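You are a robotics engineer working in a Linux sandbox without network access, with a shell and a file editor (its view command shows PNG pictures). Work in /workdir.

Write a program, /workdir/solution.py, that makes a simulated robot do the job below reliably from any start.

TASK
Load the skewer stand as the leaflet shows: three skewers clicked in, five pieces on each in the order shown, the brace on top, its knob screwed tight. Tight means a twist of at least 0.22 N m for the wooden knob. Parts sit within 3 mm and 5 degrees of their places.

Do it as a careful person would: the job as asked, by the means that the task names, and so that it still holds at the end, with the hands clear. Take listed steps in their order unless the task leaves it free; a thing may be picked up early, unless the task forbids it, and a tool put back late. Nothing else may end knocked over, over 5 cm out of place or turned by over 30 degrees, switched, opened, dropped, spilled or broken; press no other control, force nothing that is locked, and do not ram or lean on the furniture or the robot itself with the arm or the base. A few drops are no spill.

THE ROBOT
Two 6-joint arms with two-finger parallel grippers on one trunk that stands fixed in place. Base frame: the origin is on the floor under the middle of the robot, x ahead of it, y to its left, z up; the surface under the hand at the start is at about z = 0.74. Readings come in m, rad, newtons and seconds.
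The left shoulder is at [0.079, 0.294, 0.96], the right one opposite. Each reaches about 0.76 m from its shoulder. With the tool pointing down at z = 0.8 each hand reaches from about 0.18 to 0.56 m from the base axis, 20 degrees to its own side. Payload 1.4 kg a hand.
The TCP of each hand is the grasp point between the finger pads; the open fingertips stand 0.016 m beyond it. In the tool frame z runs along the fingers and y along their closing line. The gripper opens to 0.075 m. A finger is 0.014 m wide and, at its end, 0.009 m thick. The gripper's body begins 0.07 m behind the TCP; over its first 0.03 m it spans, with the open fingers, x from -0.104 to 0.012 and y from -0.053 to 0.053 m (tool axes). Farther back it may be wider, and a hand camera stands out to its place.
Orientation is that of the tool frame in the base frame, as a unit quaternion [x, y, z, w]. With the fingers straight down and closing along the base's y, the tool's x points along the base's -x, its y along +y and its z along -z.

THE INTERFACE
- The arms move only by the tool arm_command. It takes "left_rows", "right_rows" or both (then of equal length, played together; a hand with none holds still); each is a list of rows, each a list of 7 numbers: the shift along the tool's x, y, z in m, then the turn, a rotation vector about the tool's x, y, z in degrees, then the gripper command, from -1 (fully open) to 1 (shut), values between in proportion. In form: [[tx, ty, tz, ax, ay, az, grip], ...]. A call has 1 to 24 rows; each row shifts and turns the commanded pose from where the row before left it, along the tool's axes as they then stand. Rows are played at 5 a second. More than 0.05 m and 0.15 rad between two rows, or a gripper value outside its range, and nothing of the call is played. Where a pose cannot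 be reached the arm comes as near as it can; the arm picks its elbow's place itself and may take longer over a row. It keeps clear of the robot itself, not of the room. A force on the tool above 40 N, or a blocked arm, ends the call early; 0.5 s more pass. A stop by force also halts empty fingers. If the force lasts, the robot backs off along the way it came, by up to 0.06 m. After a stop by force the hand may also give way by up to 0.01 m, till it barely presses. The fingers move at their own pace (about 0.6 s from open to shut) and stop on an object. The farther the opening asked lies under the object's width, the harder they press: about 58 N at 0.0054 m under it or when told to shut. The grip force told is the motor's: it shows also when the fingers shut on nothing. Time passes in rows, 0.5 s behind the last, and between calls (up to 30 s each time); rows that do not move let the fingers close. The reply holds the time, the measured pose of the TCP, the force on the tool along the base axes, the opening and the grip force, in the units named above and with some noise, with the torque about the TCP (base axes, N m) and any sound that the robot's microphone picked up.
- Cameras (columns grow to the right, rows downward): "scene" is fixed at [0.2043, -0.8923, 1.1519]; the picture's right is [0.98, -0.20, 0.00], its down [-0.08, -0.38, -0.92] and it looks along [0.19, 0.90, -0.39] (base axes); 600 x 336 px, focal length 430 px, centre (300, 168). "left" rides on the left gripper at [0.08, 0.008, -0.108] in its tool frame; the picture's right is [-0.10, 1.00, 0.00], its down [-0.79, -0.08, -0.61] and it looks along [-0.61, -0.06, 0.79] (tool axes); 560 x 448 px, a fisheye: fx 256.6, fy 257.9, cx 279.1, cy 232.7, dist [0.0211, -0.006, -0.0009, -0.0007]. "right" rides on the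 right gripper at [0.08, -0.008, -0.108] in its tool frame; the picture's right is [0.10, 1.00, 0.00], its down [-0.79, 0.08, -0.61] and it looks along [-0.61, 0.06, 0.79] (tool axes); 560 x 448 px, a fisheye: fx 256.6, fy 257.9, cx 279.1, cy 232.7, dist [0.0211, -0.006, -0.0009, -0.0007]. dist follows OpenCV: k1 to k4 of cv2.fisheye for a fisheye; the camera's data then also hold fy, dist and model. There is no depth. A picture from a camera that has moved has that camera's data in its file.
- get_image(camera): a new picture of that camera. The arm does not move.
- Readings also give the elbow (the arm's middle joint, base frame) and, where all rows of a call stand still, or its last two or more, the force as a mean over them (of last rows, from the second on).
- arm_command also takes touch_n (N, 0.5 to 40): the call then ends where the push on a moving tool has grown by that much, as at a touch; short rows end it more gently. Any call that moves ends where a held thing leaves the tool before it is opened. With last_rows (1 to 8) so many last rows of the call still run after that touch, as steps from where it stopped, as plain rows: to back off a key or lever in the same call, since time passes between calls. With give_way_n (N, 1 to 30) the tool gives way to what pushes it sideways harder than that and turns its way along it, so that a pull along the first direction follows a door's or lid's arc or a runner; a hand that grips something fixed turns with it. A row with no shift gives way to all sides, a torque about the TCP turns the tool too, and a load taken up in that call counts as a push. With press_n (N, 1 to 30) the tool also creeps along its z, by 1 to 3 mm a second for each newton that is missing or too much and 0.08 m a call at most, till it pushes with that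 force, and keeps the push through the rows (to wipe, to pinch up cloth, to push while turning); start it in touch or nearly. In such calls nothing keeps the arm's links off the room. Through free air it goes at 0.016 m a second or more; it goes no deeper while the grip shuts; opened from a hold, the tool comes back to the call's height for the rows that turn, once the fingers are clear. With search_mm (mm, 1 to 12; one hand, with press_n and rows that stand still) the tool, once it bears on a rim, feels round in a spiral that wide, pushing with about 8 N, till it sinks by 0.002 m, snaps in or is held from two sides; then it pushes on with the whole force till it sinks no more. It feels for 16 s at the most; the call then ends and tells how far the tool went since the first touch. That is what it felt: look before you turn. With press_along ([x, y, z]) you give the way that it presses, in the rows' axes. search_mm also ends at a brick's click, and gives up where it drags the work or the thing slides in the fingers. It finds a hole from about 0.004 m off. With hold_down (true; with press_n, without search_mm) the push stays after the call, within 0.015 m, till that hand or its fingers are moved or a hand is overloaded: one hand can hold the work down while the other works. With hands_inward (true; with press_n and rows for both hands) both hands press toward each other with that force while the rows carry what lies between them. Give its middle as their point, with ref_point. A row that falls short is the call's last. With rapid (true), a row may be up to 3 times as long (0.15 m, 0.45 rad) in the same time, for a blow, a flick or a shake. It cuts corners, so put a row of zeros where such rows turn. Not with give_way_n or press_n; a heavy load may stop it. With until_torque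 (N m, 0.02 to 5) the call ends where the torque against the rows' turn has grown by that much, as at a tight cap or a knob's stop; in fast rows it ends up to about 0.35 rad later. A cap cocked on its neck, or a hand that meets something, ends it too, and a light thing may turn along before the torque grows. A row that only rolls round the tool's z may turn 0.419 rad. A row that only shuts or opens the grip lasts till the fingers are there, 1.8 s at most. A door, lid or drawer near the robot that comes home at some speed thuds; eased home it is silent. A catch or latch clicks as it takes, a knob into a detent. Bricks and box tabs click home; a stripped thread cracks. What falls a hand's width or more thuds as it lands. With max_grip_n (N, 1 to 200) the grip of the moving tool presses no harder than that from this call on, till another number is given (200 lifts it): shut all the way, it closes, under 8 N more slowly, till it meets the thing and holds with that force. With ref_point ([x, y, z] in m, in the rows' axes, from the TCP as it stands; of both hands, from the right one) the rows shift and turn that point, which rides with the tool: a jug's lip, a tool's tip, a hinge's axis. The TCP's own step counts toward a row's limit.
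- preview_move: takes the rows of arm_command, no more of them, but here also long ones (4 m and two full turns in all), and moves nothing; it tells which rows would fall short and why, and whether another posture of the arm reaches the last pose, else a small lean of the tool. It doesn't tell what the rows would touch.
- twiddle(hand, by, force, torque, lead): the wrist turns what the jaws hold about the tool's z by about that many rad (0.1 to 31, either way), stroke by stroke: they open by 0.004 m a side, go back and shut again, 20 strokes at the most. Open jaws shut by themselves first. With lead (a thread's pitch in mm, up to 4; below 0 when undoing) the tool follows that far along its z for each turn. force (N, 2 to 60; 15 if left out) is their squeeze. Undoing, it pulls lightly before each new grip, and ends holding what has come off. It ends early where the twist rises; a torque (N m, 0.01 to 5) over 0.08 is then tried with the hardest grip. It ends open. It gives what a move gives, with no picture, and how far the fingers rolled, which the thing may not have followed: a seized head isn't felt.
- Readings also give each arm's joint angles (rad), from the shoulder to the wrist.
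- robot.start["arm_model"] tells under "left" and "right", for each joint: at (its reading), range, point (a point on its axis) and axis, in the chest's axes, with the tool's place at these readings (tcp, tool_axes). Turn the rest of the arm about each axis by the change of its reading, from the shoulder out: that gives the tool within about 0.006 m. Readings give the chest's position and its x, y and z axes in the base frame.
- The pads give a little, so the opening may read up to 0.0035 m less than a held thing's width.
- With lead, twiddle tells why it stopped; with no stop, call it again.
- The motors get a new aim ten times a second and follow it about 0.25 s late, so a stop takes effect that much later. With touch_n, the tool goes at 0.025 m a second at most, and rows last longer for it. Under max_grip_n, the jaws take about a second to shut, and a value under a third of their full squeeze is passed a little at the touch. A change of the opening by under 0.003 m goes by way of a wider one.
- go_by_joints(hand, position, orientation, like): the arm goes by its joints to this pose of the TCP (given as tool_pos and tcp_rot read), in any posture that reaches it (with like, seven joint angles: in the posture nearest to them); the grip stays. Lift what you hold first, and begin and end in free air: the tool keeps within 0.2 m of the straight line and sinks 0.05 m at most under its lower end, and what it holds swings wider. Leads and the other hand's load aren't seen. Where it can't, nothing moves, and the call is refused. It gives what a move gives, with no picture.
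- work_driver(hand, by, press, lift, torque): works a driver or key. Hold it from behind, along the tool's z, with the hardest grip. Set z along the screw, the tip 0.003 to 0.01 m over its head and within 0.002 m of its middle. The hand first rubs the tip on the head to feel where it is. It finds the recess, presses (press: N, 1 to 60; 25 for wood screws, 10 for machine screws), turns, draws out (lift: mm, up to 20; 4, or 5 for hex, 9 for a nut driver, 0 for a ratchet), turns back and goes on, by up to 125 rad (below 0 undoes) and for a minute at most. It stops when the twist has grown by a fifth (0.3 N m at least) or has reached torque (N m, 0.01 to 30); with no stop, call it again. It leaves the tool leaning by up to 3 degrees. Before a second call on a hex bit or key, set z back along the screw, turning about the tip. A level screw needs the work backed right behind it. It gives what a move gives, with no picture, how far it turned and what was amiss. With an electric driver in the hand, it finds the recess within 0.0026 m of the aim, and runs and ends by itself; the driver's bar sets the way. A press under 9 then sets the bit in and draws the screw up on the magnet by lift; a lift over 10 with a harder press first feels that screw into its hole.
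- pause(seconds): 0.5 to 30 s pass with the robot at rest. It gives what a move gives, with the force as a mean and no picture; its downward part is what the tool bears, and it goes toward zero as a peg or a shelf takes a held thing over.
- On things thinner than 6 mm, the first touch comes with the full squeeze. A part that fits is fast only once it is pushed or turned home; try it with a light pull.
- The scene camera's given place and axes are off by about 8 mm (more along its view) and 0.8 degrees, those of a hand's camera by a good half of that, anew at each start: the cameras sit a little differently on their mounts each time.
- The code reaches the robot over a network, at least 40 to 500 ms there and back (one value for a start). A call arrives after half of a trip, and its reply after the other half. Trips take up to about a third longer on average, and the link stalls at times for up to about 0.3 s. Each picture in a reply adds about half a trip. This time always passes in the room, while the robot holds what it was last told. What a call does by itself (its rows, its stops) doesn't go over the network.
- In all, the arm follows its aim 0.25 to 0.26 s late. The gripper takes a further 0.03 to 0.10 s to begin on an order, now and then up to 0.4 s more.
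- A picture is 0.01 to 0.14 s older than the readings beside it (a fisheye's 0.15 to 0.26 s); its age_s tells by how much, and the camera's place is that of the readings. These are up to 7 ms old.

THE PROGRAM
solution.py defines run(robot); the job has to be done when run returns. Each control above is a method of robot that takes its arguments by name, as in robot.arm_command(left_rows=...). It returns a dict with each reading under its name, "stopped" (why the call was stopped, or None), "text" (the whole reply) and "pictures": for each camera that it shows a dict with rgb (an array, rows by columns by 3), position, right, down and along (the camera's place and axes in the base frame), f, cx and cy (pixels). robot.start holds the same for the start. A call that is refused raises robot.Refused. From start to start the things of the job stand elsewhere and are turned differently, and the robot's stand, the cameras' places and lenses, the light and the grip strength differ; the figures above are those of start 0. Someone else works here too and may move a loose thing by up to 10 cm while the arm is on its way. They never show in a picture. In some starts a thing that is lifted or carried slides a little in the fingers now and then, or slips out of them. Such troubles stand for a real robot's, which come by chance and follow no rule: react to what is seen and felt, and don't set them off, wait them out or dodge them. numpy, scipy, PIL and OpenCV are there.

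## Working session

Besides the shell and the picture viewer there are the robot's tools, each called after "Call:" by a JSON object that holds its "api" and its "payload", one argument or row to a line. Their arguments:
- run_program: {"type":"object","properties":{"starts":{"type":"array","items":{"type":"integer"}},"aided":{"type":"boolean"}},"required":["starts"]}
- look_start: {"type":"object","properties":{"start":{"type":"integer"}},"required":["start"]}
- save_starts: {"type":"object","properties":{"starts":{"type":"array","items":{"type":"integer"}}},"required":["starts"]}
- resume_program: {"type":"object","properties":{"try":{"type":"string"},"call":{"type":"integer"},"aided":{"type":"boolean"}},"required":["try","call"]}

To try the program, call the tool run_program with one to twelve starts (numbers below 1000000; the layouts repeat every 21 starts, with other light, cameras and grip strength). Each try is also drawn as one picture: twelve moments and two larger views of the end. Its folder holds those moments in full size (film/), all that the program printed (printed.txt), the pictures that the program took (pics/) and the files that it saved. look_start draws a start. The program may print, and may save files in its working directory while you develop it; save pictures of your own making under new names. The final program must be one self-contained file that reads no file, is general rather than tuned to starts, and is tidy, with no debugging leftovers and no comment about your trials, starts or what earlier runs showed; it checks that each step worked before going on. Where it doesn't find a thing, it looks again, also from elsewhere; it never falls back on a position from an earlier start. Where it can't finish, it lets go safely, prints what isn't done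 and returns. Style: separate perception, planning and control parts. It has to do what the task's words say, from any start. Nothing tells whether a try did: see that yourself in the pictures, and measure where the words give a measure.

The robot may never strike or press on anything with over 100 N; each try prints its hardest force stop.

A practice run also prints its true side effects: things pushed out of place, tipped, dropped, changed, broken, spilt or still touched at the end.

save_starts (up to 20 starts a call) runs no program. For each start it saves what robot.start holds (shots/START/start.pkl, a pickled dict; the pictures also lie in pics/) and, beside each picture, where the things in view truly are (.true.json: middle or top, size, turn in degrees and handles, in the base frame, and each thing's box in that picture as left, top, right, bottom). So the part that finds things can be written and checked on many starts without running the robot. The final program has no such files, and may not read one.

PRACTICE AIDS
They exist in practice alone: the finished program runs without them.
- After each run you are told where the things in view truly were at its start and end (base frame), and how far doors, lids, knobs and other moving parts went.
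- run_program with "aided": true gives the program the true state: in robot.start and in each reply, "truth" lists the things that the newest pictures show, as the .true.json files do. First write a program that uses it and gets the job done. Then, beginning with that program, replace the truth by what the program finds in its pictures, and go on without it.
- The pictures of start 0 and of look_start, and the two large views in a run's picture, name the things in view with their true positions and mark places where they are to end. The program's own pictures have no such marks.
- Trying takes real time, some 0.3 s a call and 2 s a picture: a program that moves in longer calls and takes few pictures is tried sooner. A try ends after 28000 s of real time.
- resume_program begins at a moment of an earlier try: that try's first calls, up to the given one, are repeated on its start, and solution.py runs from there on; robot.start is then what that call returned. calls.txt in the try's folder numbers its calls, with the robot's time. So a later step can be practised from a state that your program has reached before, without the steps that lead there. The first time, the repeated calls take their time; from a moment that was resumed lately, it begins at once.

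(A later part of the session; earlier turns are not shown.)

```bash
cd /workdir; grep -v "stops so far" runs/020_start53/printed.txt | cut -c1-220 | head -330
```

```text
    new sausage [424.9  148.32 762.06] tilt 0 score 1.01
    new pineapple [234.24 109.43 750.95] tilt 0 score 1.01
    new pineapple [293.38  78.81 760.75] tilt 0 score 1.15
    new pork [ 544.49 -113.72  753.68] tilt 0 score 1.05
    new pickle [416.23 287.63 748.39] tilt 0 score 1.07
    new sausage [558.   147.58 762.2 ] tilt 0 score 1.15
    new onion [317.49 199.9  759.98] tilt 0 score 0.90
    new onion [476.33  64.25 759.2 ] tilt 0 score 1.08
    new pork [499.46 208.35 763.77] tilt 0 score 1.12
    new onion [330.09 291.4  747.86] tilt 0 score 1.03
    new pickle [546.08  15.4  754.26] tilt 91 score 0.80
    new pork [547.05 304.45 752.95] tilt 0 score 1.01
    new pineapple [645.   124.61 750.67] tilt 0 score 1.09
    new sausage [632.2 189.5 751.7] tilt 0 score 0.75
    new pickle [233.25 272.05 749.39] tilt 0 score 1.05
    new knob [ 598.91 -394.68  766.5 ] tilt 0 score 0.82
survey 24 stand [ 402.74 -125.84  740.  ] {'skewer': 3, 'onion': 3, 'pork': 3, 'pickle': 3, 'sausage': 3, 'pineapple': 3, 'brace': 1, 'knob': 1}
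[24 32s] skewer right [ 498.1  -352.09  774.5 ] to [ 434.33 -181.49  770.5 ] cost 0.05 tilt 10 hold 10
    examine [-1.24 -0.24 -1.14] tilt 0 agree 0.72
    at [ 0.59 -2.17  0.88] [-0.34  0.1   0.12] agree 0.71 err [-1.    0.03 -0.39]
    gap 5.0 held [-0.89 -0.36 -0.24]
    in hand [ 0.39  0.25 -1.79] [-0.02  0.19  0.01] agree 0.81
    stand [1.16 1.42 1.81] [-0.19 -0.14 -0.1 ] agree 0.86
    miss [3.99 2.69] height 21.3 lean 0.7
      aim [-0.39  1.26] twist 0.0 height 9.0
    in hand [ 0.52  0.36 -2.11] [0.02 0.24 0.01] agree 0.79
    stand [0.83 1.36 1.07] [-0.11  0.06 -0.18] agree 0.85
    miss [-0.47  1.04] height 10.2 lean 0.2
      aim [-0.47  1.04] twist 0.0 height 10.2
      aim [0.3  1.28] twist 0.0 height 9.7
      aim [-1.48 -0.23] twist 0.0 height 9.7
      aim [-0.28  0.73] twist 0.0 height 9.7
    dipped 4.3 off [-0.44 -0.96] F [0.1 0.8 1. ]
    > 41 heard: snap
    lowered 14.9 of 28.0 off [0.3  1.07] F [1.8 1.2 9.7] gap 5.0
    stand [1.04 1.15 2.13] [-0.04 -0.06 -0.27] agree 0.81
    shows [-0.28  0.01  0.13] [ 0.24 -0.23  0.02] agree 0.69
[44 90s] skewer right [ 505.77 -462.52  774.5 ] to [435.13 -70.64 770.5 ] cost 0.13 tilt 18 hold 18
    examine [-2.99 -2.35 -0.75] tilt 1 agree 0.53
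    at [0.53 1.48 1.99] [-0.29  0.78  0.05] agree 0.71 err [-1.39 -1.16 -0.01]
    gap 4.6 held [ 1.13  0.32 -0.34]
    in hand [-0.27  0.05 -1.56] [-0.2   0.09 -0.03] agree 0.83
    stand [-0.8   2.63  1.11] [ 0.15  0.29 -0.08] agree 0.78
    miss [5.03 1.59] height 20.8 lean 0.7
      aim [ 1.16 -0.47] twist 0.0 height 4.2
    in hand [-0.19  0.18 -1.52] [-0.11  0.11 -0.05] agree 0.86
    stand [-0.77  2.79  1.37] [ 0.14  0.26 -0.2 ] agree 0.76
    miss [ 1.43 -0.47] height 3.9 lean 0.5
      aim [ 1.43 -0.47] twist 0.0 height 3.9
      aim [-0.22  2.27] twist 0.0 height 3.9
      aim [-2.63 -2.16] twist 0.0 height 6.5
      aim [0.18 0.56] twist 0.0 height 5.8
    dipped 3.7 off [ 0.98 -0.62] F [-0.8  0.4  0. ]
    > 60 heard: snap
    lowered 13.9 of 28.0 off [1.38 1.17] F [ 0.5  0.8 10.7] gap 4.6
    stand [0.06 2.52 2.52] [ 0.22  0.17 -0.18] agree 0.77
    shows [ 0.55  0.39 -0.7 ] [ 0.04 -0.11 -0.22] agree 0.79
[63 124s] skewer right [ 501.88 -407.63  774.5 ] to [ 338.74 -125.37  770.5 ] cost 0.13 tilt 18 hold 18
    examine [-1.86 -1.48 -0.06] tilt 0 agree 0.68
    at [-0.36  0.81  1.73] [-0.57  0.15  0.19] agree 0.81 err [-0.62 -0.97 -0.64]
    gap 4.8 held [-0.58  0.01 -0.49]
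    in hand [ 0.25  0.3  -1.13] [0.09 0.13 0.01] agree 0.88
    stand [-0.89  4.8   1.37] [0.28 0.27 0.06] agree 0.83
    miss [1.72 2.14] height 21.5 lean 0.5
      aim [ 0.39 -0.79] twist 0.0 height 8.4
    in hand [ 0.23  0.26 -1.35] [0.1  0.11 0.03] agree 0.85
    stand [-0.77  3.6   0.54] [ 0.19  0.37 -0.11] agree 0.83
    miss [ 0.57 -1.72] height 9.3 lean 0.4
      aim [ 0.57 -1.72] twist 0.0 height 9.3
      aim [-0.29  1.61] twist 0.0 height 9.2
      aim [0.22 0.86] twist 0.0 height 9.2
      aim [-0.08  0.67] twist 0.0 height 9.2
    dipped 5.5 off [-0.48 -1.02] F [ 0.3 -0.2  0.3]
    > 80 heard: snap
    lowered 12.6 of 28.0 off [0.99 0.43] F [-0.5 -1.7 13.2] gap 4.8
    stand [0.69 1.7  1.83] [ 0.24  0.16 -0.38] agree 0.81
    shows [ 0.06  0.34 -0.15] [ 0.07  0.06 -0.07] agree 0.82
[83 160s] onion right [476.33  64.25 759.2 ] to [ 338.74 -125.37  840.5 ] cost 1.34 tilt 25 hold 25
    afresh [0.3  2.99 3.49] tilt 2 agree 0.89 against 0.88
    examine [0.57 3.22 3.2 ] tilt 2 agree 0.88
    at [ 0.52 -0.81  0.53] [ 0.83 -0.61 -0.45] agree 0.87 err [2.05 2.28 2.1 ]
    gap 34.1 held [-0.56 -1.54 -2.34]
    in hand [-1.44  0.2  -0.04] [0.79 0.27 0.66] agree 0.88
    stand [ 0.92 -1.82  0.8 ] [-0.08  0.13 -0.62] agree 0.82
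    miss [2.01 0.65] height 24.4 lean 1.1
      aim [0.71 0.23] twist 0.0 height 7.6
    in hand [-1.36 -0.38 -0.23] [-0.69 -0.3   2.18] agree 0.86
    stand [-0.12  1.24  0.02] [ 0.    0.16 -0.39] agree 0.88
    miss [-0.31  3.64] height 8.5 lean 1.4
      aim [-0.31  3.64] twist 0.0 height 8.5
      aim [-0.39 -1.04] twist 0.0 height 9.6
    dipped 4.6 off [0.55 0.57] F [-0.6 -0.6 -0.4]
    lowered 85.1 of 86.0 off [0.05 0.53] F [1.2 0.5 0.1] gap 34.3
    stand [0.5  2.39 1.09] [ 0.01  0.12 -0.32] agree 0.84
    shows 0.8848948
[101 195s] onion right [317.49 199.9  759.98] to [ 434.33 -181.49  840.5 ] cost 1.51 tilt 32 hold 32
    afresh [-3.19  7.43  5.7 ] tilt 3 agree 0.85 against 0.85
    examine [-3.13  7.63  5.56] tilt 3 agree 0.85
    at [ 0.19 -1.28 -0.07] [0.82 0.61 0.01] agree 0.87 err [2.09 4.03 3.24]
    gap 33.9 held [-0.58  1.79 -2.77]
    in hand [ 0.56  0.12 -2.57] [ 1.44 -7.65 -0.37] agree 0.84
    stand [0.52 2.2  2.07] [ 0.01  0.03 -0.32] agree 0.74
    miss [1.96 6.91] height 22.1 lean 2.1
      aim [0.33 1.23] twist 0.0 height 7.5
    in hand [-1.25  0.59  0.22] [ 2.29 -0.39 -2.15] agree 0.80
    stand [-1.22  4.9   1.96] [0.01 0.13 0.08] agree 0.74
    miss [-0.28  0.83] height 6.3 lean 1.8
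      aim [-0.28  0.83] twist 0.0 height 6.3
    dipped 5.0 off [ 0.17 -1.87] F [-0.8 -0.6 -1.5]
    lowered 83.4 of 86.0 off [0.48 1.02] F [-0.6  0.   0.7] gap 33.9
    stand [0.06 2.09 2.27] [ 0.12  0.14 -0.32] agree 0.73
    shows 0.9891075
[119 232s] onion left [330.09 291.4  747.86] to [435.13 -70.64 840.5 ] cost 1.63 tilt 32 hold 32
    afresh [1.19 2.37 2.64] tilt 2 agree 0.81 against 0.81
    examine [1.56 2.65 2.35] tilt 2 agree 0.81
    at [-1.37  0.34  0.83] [ 0.21 -0.33  0.97] agree 0.73 err [ 2.44 -0.41  0.85]
    gap 34.2 held [-1.56 -1.94  0.58]
    in hand [ 1.08 -0.41 -2.7 ] [-0.61 -6.72 -0.18] agree 0.85
    stand [ 0.04 -2.92  3.59] [-0.37  0.17  0.03] agree 0.69
    miss [ 4.17 -4.66] height 22.9 lean 1.9
      aim [2.83 0.65] twist 0.0 height 7.2
      aim [-2.    2.44] twist 0.0 height 8.7
      aim [-0.9   2.58] twist 0.0 height 7.9
      aim [-0.28 -0.12] twist 0.0 height 7.4
    in hand [-1.37 -0.41  1.03] [ 0.06 -0.28  0.12] agree 0.85
    stand [ 0.47 -2.75  4.53] [-0.3   0.07  0.08] agree 0.70
    miss [-3.53  3.16] height 4.7 lean 3.3
      aim [-3.53  3.16] twist 0.0 height 4.7
      aim [ 1.45 -0.81] twist 0.0 height 4.9
      aim [-0.9   1.23] twist 0.0 height 4.5
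      aim [-1.06  0.39] twist 0.0 height 4.3
    dipped 3.0 off [ 0.36 -0.9 ] F [-0.3  0.3 -0.1]
    lowered 84.0 of 86.0 off [ 0.27 -1.59] F [-0.4  1.4  0.6] gap 34.2
    stand [-0.23 -3.73  4.36] [-0.32 -0.01  0.26] agree 0.79
    shows 0.9617833
[145 279s] pork left [547.05 304.45 752.95] to [ 338.74 -125.37  836.  ] cost 1.05 tilt 32 hold 32
    afresh [-1.98 -0.49 -4.18] tilt 2 agree 0.75 against 0.75
    examine [-2.13 -0.36 -4.06] tilt 2 agree 0.75
    at [ 2.52 -3.25  2.23] [-0.07  1.27  0.97] agree 0.65 err [-1.53  2.19 -2.34]
    gap 30.0 held [2.41 0.92 0.16]
    in hand [ 4.51  0.56 -5.46] [ 0.5  -3.94  1.7 ] agree 0.80
    stand [ 2.44 -3.85  5.12] [-0.76  0.11  0.6 ] agree 0.73
    miss [10.7  -6.26] height 24.5 lean 4.3
      aim [ 0.27 -1.66] twist 0.0 height 7.8
    in hand [ 4.1   0.7  -4.76] [-1.21 -4.45  1.22] agree 0.71
    stand [ 2.35 -4.02  6.63] [-0.85  0.04  0.73] agree 0.73
    miss [-0.78 -0.98] height 6.0 lean 1.4
      aim [-0.78 -0.98] twist 0.0 height 6.0
      aim [-0.75 -0.93] twist 0.0 height 6.0
    dipped -2.4 off [0.95 0.57] F [ 0.  -0.3  0.2]
    lowered 90.0 of 95.0 off [-1.61 -1.02] F [0.  0.  0.8] gap 29.9
    stand [ 0.61 -3.8   6.22] [-0.75 -0.09  0.32] agree 0.68
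    shows 0.98803186
[164 319s] pork left [499.46 208.35 763.77] to [435.13 -70.64 836.  ] cost 1.06 tilt 32 hold 32
    afresh [-0.13  2.09 -0.35] tilt 1 agree 0.85 against 0.85
    examine [-0.1   2.09 -0.37] tilt 1 agree 0.85
    at [-1.34 -0.72  0.66] [-0.26  0.24 -1.15] agree 0.78 err [ 0.78  0.3  -1.4 ]
    gap 29.6 held [-0.14 -0.66 -1.55]
    > 173 heard: thud
    > 173 stopped in row 13 (left hand): the held thing left the tool; the commanded pose is now the measured one
Setback with the pork: it slipped out of the jaws
    follow stand [-0.41  0.37  0.  ] [0.54, 0.37, 0.37, 0.38, 0.44, 0.54, 0.45, 0.38, 0.37, 0.35, 0.36]
    new sausage [425.13 147.86 761.52] tilt 0 score 0.74
    new pineapple [234.27 109.77 753.66] tilt 0 score 0.80
    new pineapple [292.96  79.32 763.25] tilt 0 score 0.77
    new pickle [416.06 287.33 749.24] tilt 5 score 0.81
    new sausage [559.53 146.56 760.76] tilt 0 score 0.81
    new pork [ 542.94 -113.25  754.19] tilt 0 score 0.75
    new pineapple [645.47 124.09 750.44] tilt 0 score 0.78
    new pickle [233.66 274.76 751.17] tilt 0 score 0.82
    new knob [ 597.28 -395.81  766.19] tilt 0 score 0.84
search 198 12 {'skewer': 0, 'onion': 0, 'pork': 1, 'pickle': 3, 'sausage': 3, 'pineapple': 3, 'brace': 1, 'knob': 1}
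[198 381s] pork right [ 542.94 -113.25  754.19] to [ 433.96 -181.1   836.  ] cost 2.71 tilt 32 hold 32
    new pork [468.6   12.55 754.77] tilt 92 score 0.74
    afresh [0.93 2.18 2.54] tilt 3 agree 0.77 against 0.77
    examine [0.96 2.28 2.46] tilt 2 agree 0.77
    at [-0.59  0.97 -2.48] [-2.96 -0.58  1.27] agree 0.58 err [ 4.87 -0.13  6.78]
    gap 29.9 held [-0.45 -2.78 -0.62]
    in hand [-0.82  0.46 -5.82] [ 0.03 -7.81  0.23] agree 0.80
    stand [-1.54 -0.12  1.13] [ 0.08  0.45 -0.46] agree 0.79
    miss [5.2  1.67] height 25.8 lean 1.2
      aim [ 0.72 -0.23] twist 0.0 height 9.5
    in hand [-2.24  0.54 -3.82] [ 0.69  6.87 -1.5 ] agree 0.79
    stand [-1.8   0.82  0.24] [ 0.12  0.47 -0.39] agree 0.80
    miss [-1.48 -1.66] height 9.7 lean 3.4
      aim [-1.48 -1.66] twist 0.0 height 9.7
      aim [-1.67 -0.39] twist 0.0 height 9.3
      aim [ 1.44 -0.13] twist 0.0 height 8.0
      aim [-1.62 -0.65] twist 0.0 height 9.1
      aim [-0.01 -0.3 ] twist 0.0 height 8.5
    dipped 4.4 off [ 0.18 -0.48] F [-0.7 -0.6  0. ]
    lowered 93.7 of 95.0 off [0.01 1.6 ] F [-0.1 -0.3  1.2] gap 29.9
    stand [-0.97  0.66  0.01] [ 0.3   0.38 -0.29] agree 0.77
    shows 1.0
[219 442s] sausage left [425.13 147.86 761.52] to [378.72  83.72 761.5 ] cost 0.09 tilt 0 hold -0
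    afresh [ 3.15 -1.36  0.59] tilt 28 agree 0.70 against 0.67
    examine [ 1.72 -1.82  0.42] tilt 20 agree 0.67
Setback with the pork: it lies otherwise than it seemed
[222 459s] sausage left [426.86 146.04 761.94] to [378.72  83.72 761.5 ] cost 0.13 tilt 20 hold -0
    afresh [-2.82  2.81 -0.64] tilt 2 agree 0.87 against 0.84
    examine [-2.88  2.88 -0.55] tilt 4 agree 0.84
Setback with the pork: it lies otherwise than it seemed
[224 470s] sausage left [423.98 148.92 761.39] to [378.72  83.72 761.5 ] cost 0.10 tilt 0 hold -0
    afresh [ 4.15 -2.56  1.39] tilt 29 agree 0.66 against 0.64
    examine [ 3.16 -3.32  0.52] tilt 21 agree 0.64
Setback with the pork: it lies otherwise than it seemed
[226 482s] sausage left [427.14 145.6  761.91] to [343.72 188.72 761.5 ] cost 0.13 tilt 11 hold -10
    afresh [-2.97  1.55  1.88] tilt 3 agree 0.86 against 0.85
    examine [-3.18  1.64  2.2 ] tilt 4 agree 0.85
Setback with the pork: it lies otherwise than it seemed
[228 492s] sausage left [423.96 147.24 764.11] to [378.72  83.72 761.5 ] cost 0.09 tilt 0 hold -0
    afresh [ 3.01 -2.36 -2.55] tilt 26 agree 0.65 against 0.62
    examine [ 0.9  -0.47 -0.45] tilt 18 agree 0.62
Setback with the pork: it lies otherwise than it seemed
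[230 503s] sausage left [424.85 146.77 763.66] to [378.72  83.72 761.5 ] cost 0.09 tilt 18 hold -0
    afresh [-1.06 -0.15 -0.78] tilt 2 agree 0.89 against 0.88
    examine [-1.25 -0.03 -0.52] tilt 4 agree 0.88
Setback with the pork: it lies otherwise than it seemed
[232 515s] sausage left [423.6  146.74 763.14] to [378.72  83.72 761.5 ] cost 0.09 tilt 0 hold -0
    afresh [ 4.43  2.65 -0.54] tilt 28 agree 0.67 against 0.66
    examine [ 2.92  2.01 -0.25] tilt 21 agree 0.66
Setback with the pork: it lies otherwise than it seemed
[234 526s] sausage left [426.52 148.76 762.89] to [378.72  83.72 761.5 ] cost 0.12 tilt 21 hold -0
    afresh [-0.43  0.55 -0.53] tilt 2 agree 0.88 against 0.79
    examine [-0.43  0.55 -0.53] tilt 2 agree 0.88
Setback with the pork: it lies otherwise than it seemed
[236 536s] sausage left [426.09 149.31 762.36] to [378.72  83.72 761.5 ] cost 0.09 tilt 0 hold -0
    afresh [ 1.78 -2.51  0.35] tilt 28 agree 0.67 against 0.63
    examine [ 0.39 -2.92  0.56] tilt 20 agree 0.63
Setback with the pork: it lies otherwise than it seemed
[238 548s] sausage left [426.48 146.39 762.92] to [378.72  83.72 761.5 ] cost 0.09 tilt 20 hold -0
    afresh [-1.25  0.05 -0.27] tilt 2 agree 0.89 against 0.82
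    examine [-1.25  0.05 -0.27] tilt 2 agree 0.89
Setback with the pork: it lies otherwise than it seemed
[240 558s] sausage left [425.23 146.43 762.66] to [378.72  83.72 761.5 ] cost 0.09 tilt 0 hold -0
    afresh [ 0.83 -2.19 -0.22] tilt 26 agree 0.69 against 0.66
    examine [ 0.45 -1.2  -0.36] tilt 20 agree 0.66
Setback with the pork: it lies otherwise than it seemed
[242 569s] sausage left [425.68 145.24 762.3 ] to [378.72  83.72 761.5 ] cost 0.13 tilt 10 hold -10
    afresh [-1.86  4.13  2.28] tilt 2 agree 0.85 against 0.84
    examine [-2.03  4.23  2.58] tilt 4 agree 0.84
Setback with the pork: it lies otherwise than it seemed
[244 579s] sausage left [423.64 149.47 764.88] to [378.72  83.72 761.5 ] cost 0.09 tilt 0 hold -0
    afresh [ 3.75 -1.42 -2.33] tilt 26 agree 0.69 against 0.87
    examine [-1.16  1.23  0.85] tilt 2 agree 0.87
    at [ 1.22 -1.15 -3.02] [-0.6  -2.19 -0.96] agree 0.81 err [-0.78  0.95  2.31]
    gap 30.3 held [ 0.76  1.63 -0.13]
    in hand [1.62 0.18 1.02] [-0.26 -0.36  0.44] agree 0.90
    set down [ 4.12 -4.88  3.56]
[257 611s] pork left [468.6   12.55 754.77] to [434.69 -70.25 836.  ] cost 4.44 tilt 28 hold 64
    afresh [10.02  4.41  5.92] tilt 147 agree 0.16 against 0.23
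    examine [8.11 6.39 1.03] tilt 89 agree 0.23
Setback with the pork: it isn't where it was
Setback with the pork: it isn't to be seen
    follow stand [-0.14  0.06  0.  ] [0.43, 0.32, 0.32, 0.34, 0.38, 0.43, 0.39, 0.33, 0.33, 0.31, 0.33]
    new pineapple [292.74  77.64 765.87] tilt 0 score 0.77
    new sausage [383.73  79.74 764.94] tilt 0 score 0.71
    new sausage [556.14 148.08 761.79] tilt 0 score 0.81
    new pineapple [644.87 124.86 749.77] tilt 0 score 0.77
    new pineapple [235.22 113.34 751.01] tilt 0 score 0.85
    new pickle [233.29 275.64 751.06] tilt 0 score 1.00
    new pickle [416.07 291.49 748.73] tilt 0 score 0.80
    new knob [ 595.52 -395.28  766.84] tilt 0 score 0.77
search 284 12 {'skewer': 0, 'onion': 0, 'pork': 0, 'pickle': 3, 'sausage': 3, 'pineapple': 3, 'brace': 1, 'knob': 1}
Setback with the pork: it isn't to be seen
    follow stand [-0.13 -0.28 -0.  ] [0.53, 0.37, 0.4, 0.39, 0.48, 0.54, 0.48, 0.4, 0.4, 0.39, 0.38]
    new sausage [383.35  82.24 761.98] tilt 0 score 0.80
    new sausage [557.5  148.34 760.36] tilt 0 score 0.80
    new pickle [416.63 288.58 747.54] tilt 0 score 0.87
    new pineapple [293.64  79.18 761.24] tilt 0 score 0.95
    new pineapple [234.2  110.33 751.32] tilt 0 score 0.77
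    new pickle [234.69 275.72 749.78] tilt 0 score 0.93
    new knob [ 595.57 -396.27  766.82] tilt 0 score 0.88
search 306 10 {'skewer': 0, 'onion': 0, 'pork': 0, 'pickle': 3, 'sausage': 3, 'pineapple': 3, 'brace': 1, 'knob': 1}
Setback with the pork: it isn't to be seen
    follow stand [0.04 0.54 0.  ] [0.56, 0.39, 0.38, 0.39, 0.44, 0.55, 0.48, 0.38, 0.38, 0.36, 0.39]
    new sausage [385.26  78.65 761.88] tilt 0 score 0.80
    new pineapple [234.6  109.33 754.32] tilt 0 score 0.81
    new pineapple [293.14  79.04 764.2 ] tilt 0 score 0.92
    new pickle [415.97 286.7  749.9 ] tilt 0 score 0.83
    new sausage [559.87 145.95 760.16] tilt 0 score 0.90
    new pineapple [644.57 124.9  750.69] tilt 0 score 0.77
    new pickle [233.29 273.25 753.09] tilt 11 score 0.93
    new knob [ 598.46 -395.22  765.45] tilt 0 score 0.87
search 332 12 {'skewer': 0, 'onion': 0, 'pork': 0, 'pickle': 3, 'sausage': 3, 'pineapple': 3, 'brace': 1, 'knob': 1}
Giving up: no headway with the pork
Not done: 1 x pork, 3 x pickle, 3 x sausage, 3 x pineapple, 1 x brace, 1 x knob, tightening the knob
```

```bash
cd /workdir/dev; cat m1_geom.py m2_kin.py m3_view.py
```

```text
"""Loads the skewer stand: three skewers, five pieces on each, the brace and its knob.

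Parts of this file: geometry, arm kinematics, perception, planning, control, and the job itself.
Lengths are in metres, angles in radians unless a name says otherwise.
"""
import collections
import contextlib
import copy
import itertools

import cv2
import numpy as np
from scipy.optimize import least_squares
from scipy.sparse.csgraph import dijkstra
from scipy.spatial.transform import Rotation

# ======================================================================================
# Geometry
# ======================================================================================

MM = 0.001
DEG = np.pi / 180
UP = np.array([0.0, 0.0, 1.0])


def norm(v):
    return np.linalg.norm(v, axis=-1)


def unit(v):
    return v / (norm(v)[..., None] + 1e-12)


def ramp(x, lo, hi):
    """0 at lo, 1 at hi, flat beyond."""
    return np.clip((x - lo) / (hi - lo), 0, 1)


def wrap(angle, period=2 * np.pi):
    return (angle + period / 2) % period - period / 2


def heading(angle):
    return np.stack([np.cos(angle), np.sin(angle), np.zeros_like(angle, float)], -1)


def bearing(v):
    return np.arctan2(v[..., 1], v[..., 0])


def angle_between(a, b):
    return np.arccos(np.clip(np.sum(unit(a) * unit(b), -1), -1, 1))


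def turn(vector):
    """Rotation matrices of rotation vectors."""
    vector = np.array(vector, float)
    return cv2.Rodrigues(vector)[0] if vector.ndim == 1 else Rotation.from_rotvec(vector).as_matrix()


def turn_vector(R):
    return Rotation.from_matrix(R).as_rotvec()


def turn_onto(a, b):
    """The smallest rotation that takes direction a to direction b."""
    return turn(unit(np.cross(a, b)) * angle_between(a, b))


def about(axis, angle):
    """Rotation matrices about the x, y or z axis (0, 1, 2) for an array of angles."""
    i, j = (axis + 1) % 3, (axis + 2) % 3
    R = np.zeros(np.shape(angle) + (3, 3))
    R[..., axis, axis] = 1
    R[..., i, i] = R[..., j, j] = np.cos(angle)
    R[..., j, i] = np.sin(angle)
    R[..., i, j] = -R[..., j, i]
    return R


def apply(R, v):
    return (R @ np.asarray(v, float)[..., None])[..., 0]


def nearest_rotation(M):
    U, _, V = np.linalg.svd(np.asarray(M, float))
    return U @ V


def leaning(azimuth, tilt):
    """Tool axes with a level closing line, the fingers pointing down and by tilt toward azimuth."""
    return about(2, azimuth) @ about(1, -np.asarray(tilt)) @ np.diag([-1.0, 1.0, -1.0])


class Pose:
    """A place p and axes R; both may carry leading array dimensions."""

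    def __init__(self, p, R=None):
        self.p = np.array(p, float)
        self.R = np.eye(3) if R is None else np.array(R, float)
        if self.p.shape[:-1] != self.R.shape[:-2]:
            self.p, self.R = self.p + 0 * self.R[..., 0], self.R + 0 * self.p[..., None]

    def __matmul__(self, other):
        return Pose(self.p + apply(self.R, other.p), self.R @ other.R)

    def __getitem__(self, index):
        index = np.index_exp[index]
        return Pose(self.p[index + np.index_exp[:]], self.R[index + np.index_exp[:, :]])

    def inverse(self):
        Rt = np.swapaxes(self.R, -1, -2)
        return Pose(-apply(Rt, self.p), Rt)

    def points(self, local):
        return np.asarray(local) @ np.swapaxes(self.R, -1, -2) + self.p[..., None, :]

    def point(self, local):
        return self.p + apply(self.R, local)

    def shifted(self, shift):
        return Pose(self.p + shift, self.R)

    def nudged(self, x):
        """Shifted by x[:3] and turned in place by the rotation vector x[3:6]."""
        return Pose(self.p + x[..., :3], turn(x[..., 3:6]) @ self.R)

    def toward(self, other, fractions):
        """Poses on the straight way to other."""
        f = np.asarray(fractions)[:, None]
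        return self.nudged(f * np.r_[other.p - self.p, turn_vector(other.R @ self.R.T)])

    @property
    def axis(self):
        return self.R[..., 2]


def stack(poses):
    return Pose([pose.p for pose in poses], [pose.R for pose in poses])


# ======================================================================================
# Arm kinematics
# ======================================================================================

class Kinematics:
    """Closed-form kinematics of one arm, with a model of how its true pose differs from its readings."""

    JOINT_AXES = (2, 1, 1, 1, 0, 2)
    SQUARE = np.array([0, 0, np.pi / 2, np.pi / 2, np.pi / 2, 0])
    ERROR_SPREAD = np.r_[np.array([1.5, 1.5, 1.5, 2.5, 2.5, 4.0, 0.3, 0.3, 0.8]) * DEG, [10 * MM] * 3]

    def __init__(self, model, chest):
        self.joints = [i for i, axis in enumerate(model["axis"]) if any(axis)]
        at, limits, points, axes = (np.array(model[k], float)[self.joints]
                                    for k in ("at", "range", "point", "axis"))
        self.low, self.high = limits.T
        self.start = Pose(model["tcp"] + chest, nearest_rotation(np.transpose(model["tool_axes"])))
        carried, hinge, self.sign = Pose(np.zeros(3)), [], np.ones(6)
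        for i in range(6):
            hinge.append(carried.point(points[i] + chest))
            self.sign[i] = np.sign(apply(carried.R, axes[i])[self.JOINT_AXES[i]])
            R = turn(unit(axes[i]) * (self.SQUARE[i] - at[i]))
            carried = carried @ Pose((np.eye(3) - R) @ (points[i] + chest), R)
        tool = carried @ self.start
        wrist = np.array([hinge[5][0], hinge[5][1], hinge[4][2]])
        self.base = hinge[0]
        self.links = np.diff([*hinge[:4], wrist], axis=0) * [1, 0, 1]
        self.flange = Pose(tool.p - wrist, tool.R)
        self.error = np.zeros(len(self.ERROR_SPREAD))

    def _plane(self, q):
        """Joint turns, and shoulder, elbow, forearm's end and wrist in the arm's upright plane."""
        t = (q - self.SQUARE) * self.sign
        pitch = np.concatenate([0 * t[..., :1], np.cumsum(t[..., 1:4], -1)], -1)
        return t, pitch[..., 3], np.cumsum(apply(about(1, pitch), self.links), -2)

    def forward(self, q):
        t, pitch, corners = self._plane(q)
        swing = about(2, t[..., 0])
        R = swing @ about(1, pitch) @ about(0, t[..., 4]) @ about(2, t[..., 5])
        return Pose(self.base + apply(swing, corners[..., 3, :]), R) @ self.flange

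    def forearm(self, q):
        """Points along the forearm and the wrist."""
        t, _, corners = self._plane(q)
        blend = np.array([[0, 0.5, 0.5, 0], [0, 0.25, 0.75, 0], [0, 0, 1, 0], [0, 0, 0, 1]])
        return Pose(self.base + self.error[9:], about(2, t[..., 0])).points(blend @ corners)

    def inverse(self, tool):
        """Joint angles for tool poses, and how far inside its limits each posture is (below 0: out of reach)."""
        wrist = tool @ self.flange.inverse()
        swing = bearing(wrist.p - self.base)
        M = about(2, -swing) @ wrist.R
        pitch = np.arctan2(M[..., 0, 2], M[..., 2, 2])
        side = -np.arcsin(np.clip(M[..., 1, 2], -1, 1))
        roll = np.arctan2(M[..., 1, 0], M[..., 1, 1])
        d = apply(about(2, -swing), wrist.p - self.base) - self.links[0] - apply(about(1, pitch), self.links[3])
        upper, fore, span = norm(self.links[1]), norm(self.links[2]), norm(d)
        bend = np.arccos(np.clip((span ** 2 - upper ** 2 - fore ** 2) / (2 * upper * fore), -1, 1))
        rest = np.arctan2(self.links[1:3, 0], self.links[1:3, 2])
        shoulder = (np.arctan2(d[..., 0], d[..., 2]) - rest[0]
                    - np.arctan2(fore * np.sin(bend), upper + fore * np.cos(bend)))
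        elbow = bend - rest[1] + rest[0]
        t = np.stack([swing, shoulder, elbow, pitch - shoulder - elbow, side, roll], -1)
        q = self.SQUARE + wrap(t) * self.sign
        room = np.minimum(q - self.low, self.high - q).min(-1)
        return q, np.minimum(room, 8 * (upper + fore - span))

    def play(self, q, error=None):
        """True joint angles minus readings: fixed offsets, and sag under the arm's own weight."""
        error = self.error if error is None else error
        _, pitch, corners = self._plane(q)
        out = corners[..., 0]
        hand = out[..., 3] - 0.08 * np.sin(pitch)
        centres = np.stack([(out[..., 0] + out[..., 1]) / 2, (out[..., 1] + out[..., 2]) / 2, hand], -1)
        weights = np.triu([[14.0, 10.0, 15.0]] * 3)
        torque = ((centres[..., None, :] - out[..., :3, None]) * weights).sum(-1) - [7.0, 5.5, 0.8]
        sag = np.zeros(np.shape(q))
        sag[..., 1:4] = torque * error[6:9] * self.sign[1:4]
        return error[:6] + sag

    def true_pose(self, q, error=None):
        error = self.error if error is None else error
        return self.forward(q + self.play(q, error)).shifted(error[9:])

    def readings_for(self, tool):
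        """The readings at which the tool truly has the given poses, and the room left to the limits."""
        q, room = self.inverse(tool.shifted(-self.error[9:]))
        q = q - self.play(q - self.play(q))
        return q, np.minimum(np.minimum(room + 0.05, self.inverse(self.forward(q))[1]),
                             np.where(room < 0, room, np.inf))


# ======================================================================================
# Perception: pictures, outlines and model fitting
# ======================================================================================

IMAGE_RADIUS = 270
ANCHOR = np.array([0, 0, 10 * MM])
FINGER_OUTLINE = np.array([[-31.1, 0.7, -13.4], [-17.9, -0.3, 1.0], [-5.7, -0.7, 12.3], [-4.1, -0.7, 14.0],
                           [4.8, -0.5, 14.0], [6.3, 1.5, 15.6], [5.3, 5.4, -1.3], [5.7, 7.0, -11.6],
                           [5.2, 16.6, -33.7]]) * MM
FINGER_ROOT = np.array([[-75, 0, -52], [5, 0, -45], [5, 28, -55]]) * MM


def sample(image, uv):
    flat = np.asarray(uv, np.float32).reshape(-1, 2)
    pad = -len(flat) % 256
    grid = np.pad(flat, ((0, pad), (0, 0))).reshape(-1, 256, 2)
    values = cv2.remap(image, grid, None, cv2.INTER_LINEAR).reshape((-1,) + image.shape[2:])
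    return values[:len(flat)].reshape(np.shape(uv)[:-1] + image.shape[2:])


def blank(mask, rim):
    rim = rim.round().astype(np.int32)
    cv2.fillPoly(mask, [rim], 0)
    cv2.polylines(mask, [rim], True, 0, 3)


def camera_pose(picture):
    axes = np.transpose([picture["right"], picture["down"], picture["along"]])
    return Pose(picture["position"], nearest_rotation(axes))


class View:
    """One fisheye picture of a hand camera: its optics, its pose and its colour classes."""

    def __init__(self, picture, kin, q, mount, gap):
        self.image = np.asarray(picture["rgb"], np.float32)
        self.focal = np.array([picture["f"], picture["fy"]])
        self.centre = np.array([picture["cx"], picture["cy"]])
        self.bend = np.r_[picture["dist"][::-1], 1.0]
        self.kin, self.q, self.gap = kin, q, gap
        grey = self.image[385:445, 230:330].mean((0, 1))
        level = np.log(cv2.GaussianBlur(self.image, (0, 0), 0.7) + 3) - np.log(grey + 3)
        red, yellow = level[..., 0] - level[..., 1], level[..., 1] - level[..., 2] - 0.02
        self.hue, self.chroma, self.light = np.arctan2(yellow, red) / DEG, np.hypot(red, yellow), level.mean(2)
        self.classes = {}
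        self.remount(mount)

    def remount(self, mount):
        self.mount, self.pose = mount, self.kin.true_pose(self.q) @ mount
        self.free = self._past_the_gripper()

    def _past_the_gripper(self):
        free = np.zeros(self.light.shape, np.uint8)
        cv2.circle(free, tuple(int(c) for c in self.centre), IMAGE_RADIUS, 1, -1)
        free[:3], free[338:] = 0, 0
        for side in (-1, 1):
            finger = (np.vstack([FINGER_OUTLINE, FINGER_ROOT]) + [0, self.gap / 2, 0]) * [1, side, 1]
            blank(free, cv2.convexHull(self.pixels(self.mount.inverse().points(finger)).astype(np.float32)))
        return free.astype(np.float32)

    def without(self, bodies):
        """This view, with whatever the convex bodies cover left out."""
        view = copy.copy(self)
        view.free = self.free.copy()
        for body in bodies:
            rim = silhouette(self, Pose(np.zeros(3)), body)[1]
            if norm(rim - self.centre).min() < IMAGE_RADIUS:
                blank(view.free, rim)
        return view

    @property
    def tool(self):
        return self.pose @ self.mount.inverse()

    def pixels(self, local):
        off_axis = norm(local[..., :2]) + 1e-12
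        angle = np.arctan2(off_axis, local[..., 2])
        radius = angle * np.polyval(self.bend, np.minimum(angle, 1.3) ** 2)
        return local[..., :2] * (radius / off_axis)[..., None] * self.focal + self.centre

    def project(self, points):
        return self.pixels((np.asarray(points) - self.pose.p) @ self.pose.R)

    def rays(self, uv):
        flat = (np.asarray(uv, float) - self.centre) / self.focal
        angle = radius = norm(flat) + 1e-12
        for _ in range(5):
            angle = radius / np.polyval(self.bend, angle ** 2)
        local = np.concatenate([flat * (np.sin(angle) / radius)[..., None], np.cos(angle)[..., None]], -1)
        return local @ self.pose.R.T

    def on_level(self, uv, height):
        """Where the rays through uv meet the level plane at height."""
        rays, eye = self.rays(uv), self.pose.p
        return eye + rays * ((height - eye[2]) / np.minimum(rays[..., 2], -0.02))[..., None]

    def sees(self, points):
        return sample(self.free, self.project(points)) > 0.99

    def at(self, name, points):
        return sample(self.colour(name), self.project(points))

    def colour(self, name):
        """How much each pixel looks like the named material, from 0 to 1."""
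        if name not in self.classes:
            self.classes[name] = MATERIALS[name](self).astype(np.float32)
        return self.classes[name]

    def tinted(self, hues, chromas):
        return ramp(self.hue, *hues[:2]) * ramp(self.hue, *hues[:1:-1]) * ramp(self.chroma, *chromas)

    def blobs(self, name, least=12):
        """The pixels of each patch of a material."""
        mask = (self.colour(name) * self.free > 0.5).astype(np.uint8)
        count, labels, stats, _ = cv2.connectedComponentsWithStats(mask, connectivity=4)
        return [np.argwhere(labels[y:y + h, x:x + w] == i)[:, ::-1] + [x, y]
                for i, (x, y, w, h, area) in enumerate(stats) if i and area >= least]


MATERIALS = {
    "onion": lambda v: v.tinted((-80, -60, -8, 4), (0.10, 0.2)),
    "pork": lambda v: v.tinted((-5, 5, 28, 38), (0.12, 0.22)) * ramp(v.chroma, 0.56, 0.44),
    "sausage": lambda v: v.tinted((-5, 5, 30, 40), (0.28, 0.42)),
    "pickle": lambda v: v.tinted((78, 86, 115, 130), (0.22, 0.42)),
    "pineapple": lambda v: v.tinted((60, 68, 84, 90), (0.3, 0.55)),
    "brass": lambda v: v.tinted((50, 62, 86, 95), (0.3, 0.7)),
    "dark": lambda v: ramp(v.chroma, 0.24, 0.12) * ramp(v.light, 0.55, 0.3),
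    "steel": lambda v: ramp(v.chroma, 0.25, 0.13) * ramp(v.light, -0.1, 0.2),
    "white": lambda v: ramp(v.chroma, 0.24, 0.16) * ramp(v.light, 0.6, 0.9),
    "wood": lambda v: v.tinted((40, 47, 62, 70), (0.1, 0.2)) * ramp(v.chroma * np.sin(v.hue * DEG), 0.22, 0.3),
    "knob": lambda v: v.tinted((22, 28, 42, 47), (0.3, 0.4)),
    "shade": lambda v: -v.light,
}


def lathe(*profile, corners=36):
    """Points on a body of revolution given as (radius, height) pairs in mm."""
    circle = heading(np.arange(corners) * 2 * np.pi / corners)
    return np.vstack([radius * circle + height * UP for radius, height in profile]) * MM


def slab(length, width, corner, *profile):
    """Points on a box with rounded corners; profile gives (inset, height) pairs, all in mm."""
    angles = (np.arange(4)[:, None] + np.linspace(0, 1, 7)).ravel() * np.pi / 2
    centres = np.repeat([[1, 1, 0], [-1, 1, 0], [-1, -1, 0], [1, -1, 0]], 7, 0) * [length / 2 - corner,
                                                                                width / 2 - corner, 0]
    return np.vstack([centres + (corner - inset) * heading(angles) + height * UP for inset, height in profile]) * MM


# A convex part of a thing. Only its outline above floor counts; with no material, any edge will do.
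Part = collections.namedtuple("Part", "material body floor", defaults=[-1.0])


def silhouette(view, pose, body, spacing=3.0):
    """Evenly spaced points of a convex body on its outline, their pixels and outward normals."""
    eye = pose.inverse() @ view.pose
    sight = body - eye.p
    along = unit(sight.mean(0))
    across = unit(np.cross(along, eye.R[:, 1]))
    flat = sight @ np.stack([across, np.cross(along, across)], 1) / np.maximum(sight @ along, 1e-3)[:, None]
    first = body[cv2.convexHull((flat * 1000).astype(np.float32), returnPoints=False)[:, 0]]
    loop = np.vstack([first, first[:1]])
    into_camera = eye.inverse()
    run = np.r_[0, np.cumsum(norm(np.diff(view.pixels(into_camera.points(loop)), axis=0)) + 1e-9)]
    at = np.linspace(0, run[-1], int(np.clip(run[-1] / spacing, 16, 140)), endpoint=False) + 1e-3
    points, ahead = (np.stack([np.interp(s, run, c) for c in loop.T], 1) for s in (at, at + 0.01))
    uv = view.pixels(into_camera.points(points))
    normal = unit((view.pixels(into_camera.points(ahead)) - uv)[:, ::-1] * [1, -1])
    return points, uv, normal * np.sign(np.sum(normal * (uv - uv.mean(0))))


def find_edges(view, material, uv, normal, reach):
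    """Where the material ends along each normal, to a fraction of a pixel, and whether it does."""
    steps = np.arange(-reach - 3, reach + 3.01, 0.5)
    line = uv[:, None] + normal[:, None] * steps[:, None]
    k = np.arange(6, len(steps) - 6)
    if material:
        total = np.cumsum(np.pad(sample(view.colour(material), line), ((0, 0), (1, 0))), 1)
        drop = (total[:, k] - total[:, k - 6] - total[:, k + 7] + total[:, k + 1]) / 6
    else:
        level = np.log(sample(view.image, line) + 20)
        drop = np.tanh(2.5 * norm(level[:, k - 2] - level[:, k + 2]))
    best = np.argmax(drop - 0.25 * (steps[k] / reach) ** 2, 1)
    found, offset = drop[np.arange(len(uv)), best] > 0.3, steps[k][best]
    for _ in range(2):
        across = offset[:, None] + np.arange(-3, 3.01, 0.5)
        rgb = sample(view.image, uv[:, None] + normal[:, None] * across[..., None])
        inner, outer = rgb[:, :3].mean(1), rgb[:, -3:].mean(1)
        contrast = np.sum((inner - outer) ** 2, 1) + 1e-6
        share = np.einsum("nsc,nc->ns", rgb[:, 2:-2] - outer[:, None], inner - outer) / contrast[:, None]
        offset = offset + np.clip(np.clip(share, 0, 1).sum(1) * 0.5 - 2.25, -1, 1) * (contrast > 100)
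    return uv + normal * offset[:, None], found


def trace(view, pose, parts, reach):
    """Matches a thing's outline to the picture: its points, their edges, normals and which were found."""
    outlines = [silhouette(view, pose, part.body) for part in parts]
    heights = [part.body.mean(0) @ pose.R[2] for part in parts]
    matches = []
    for part, height, (points, uv, normal) in zip(parts, heights, outlines):
        shown = (sample(view.free, uv + 1.5 * normal) > 0.99) & (points[:, 2] > part.floor)
        for other, above, (_, rim, _) in zip(parts, heights, outlines):
            if other is not part and (above > height or other.material and other.material == part.material):
                rim = rim.astype(np.float32)
                shown &= [cv2.pointPolygonTest(rim, tuple(map(float, p)), False) < 0 for p in uv + 2 * normal]
        edge, found = find_edges(view, part.material, uv, normal, reach)
        matches.append((points[shown], edge[shown], normal[shown], found[shown]))
    return [np.concatenate(column) for column in zip(*matches)]


def descend(misses, x, reach, edges):
    """Robust Gauss-Newton steps on x, whose prior is the unit normal; the first misses are in pixels."""
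    for softness in (reach, reach / 2, reach / 4):
        miss = misses(x)
        slope = np.stack([misses(x + step) - miss for step in np.eye(len(x)) * 1e-4], 1) * 1e4
        weight = np.ones(len(miss))
        weight[:edges] = 1 / (1 + (miss[:edges] / softness) ** 2) / max(0.6, reach / 3) ** 2
        information = slope.T @ (slope * weight[:, None]) + np.eye(len(x))
        x = x - np.linalg.solve(information, slope.T @ (weight * miss) + x)
    return x, information


class Fit:
    """The parameters x of place(x) that lay a thing's outline on its edges in the views.

    spread is how far x is expected to lie from zero. support counts the outline points that lie on
    edges, agreement is their share of those in sight, and doubt the standard deviation of x.
    """

    def __init__(self, views, parts, place, spread, reaches=(5, 3, 2), start=0.0):
        spread = np.asarray(spread, float)
        scaled = start / spread
        for reach in reaches:
            matches = [trace(view, place(scaled * spread), parts, reach) for view in views]
            found = np.concatenate([match[3] for match in matches])

            def misses(y):
                pose = place(y * spread)
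                return np.concatenate([np.sum((view.project(pose.points(points)) - edge) * normal, 1)
                                       for view, (points, edge, normal, _) in zip(views, matches)])[found]

            scaled, information = descend(misses, scaled, reach, found.sum())
        self.x, self.pose = scaled * spread, place(scaled * spread)
        self.support = float(np.sum(np.exp(-(misses(scaled) / 1.2) ** 2)))
        self.agreement = self.support / max(len(found), 12)
        self.doubt = np.sqrt(np.diag(np.linalg.inv(information))) * spread


def fit_pose(views, parts, pose, spread, reaches=(5, 3, 2)):
    """Fits a thing near pose; spread is (level shift, height, tilt, turn about the vertical)."""
    return Fit(views, parts, pose.nudged, np.array(spread)[[0, 0, 1, 2, 2, 3]], reaches)


def track(view, parts, pose, frame, spread):
    """Refits a thing close to the camera; spread is how far it may have shifted and turned in frame.

    Its colour tells where it is across the line of sight. Gloss breaks up colours, so its size, which
    tells the distance, is taken from plain edges.
    """
    def place(x):
        return frame @ Pose(x[:3], turn(x[3:])) @ frame.inverse() @ pose

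    sight = np.r_[unit(pose.p - view.pose.p) @ frame.R, 0, 0, 0]
    across = np.eye(6) - np.outer(sight, sight)
    rough = Fit([view], parts[:1] + [part for part in parts[1:] if part.material], lambda x: place(across @ x),
                np.r_[[5 * MM] * 3, spread[3:]], (10, 4))
    fit = Fit([view], [part._replace(material=None) for part in parts], place, spread, (3, 2, 2), across @ rough.x)
    fit.agreement = min(fit.agreement, 2 * rough.agreement)
    return fit


def fit_mount(views):
    """Where the camera truly sits on the hand, from the outline of the open fingers."""
    counts = [5, 6, 4, 1, 1, 5, 4, 7]
    rim = np.array([(a + (b - a) * (i + 0.5) / n, b - a)
                    for a, b, n in zip(FINGER_OUTLINE, FINGER_OUTLINE[1:], counts) for i in range(n)])
    view, mirror = views[0], np.array([1, -1, 1])
    points = rim[:, 0] + [0, view.gap / 2, 0]
    points = view.mount.inverse().points(np.vstack([points, points * mirror]))
    ahead = points + 0.01 * np.vstack([rim[:, 1], -rim[:, 1] * mirror]) @ view.mount.R
    normal = unit((view.pixels(ahead) - view.pixels(points))[:, ::-1] * [1, -1])
    shifts = np.mgrid[-12:13, -12:13, -21:22:3].reshape(3, -1).T * MM
    uv = view.pixels(points - shifts[:, None])
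    score = sum(np.clip(sample(v.light, uv + 1.5 * normal) - sample(v.light, uv - 1.5 * normal), -0.1, 0.3).mean(1)
                for v in views)
    shift = shifts[score.argmax()]
    for reach in (3, 2):
        edges = [find_edges(v, "shade", view.pixels(points - shift), normal, reach) for v in views]
        shift = least_squares(lambda s: np.concatenate([np.sum((view.pixels(points - s) - edge) * normal, 1)[found]
                                                        for edge, found in edges]),
                              shift, loss="cauchy", f_scale=0.5, x_scale=MM).x
    return Pose(view.mount.point(shift), view.mount.R)
```

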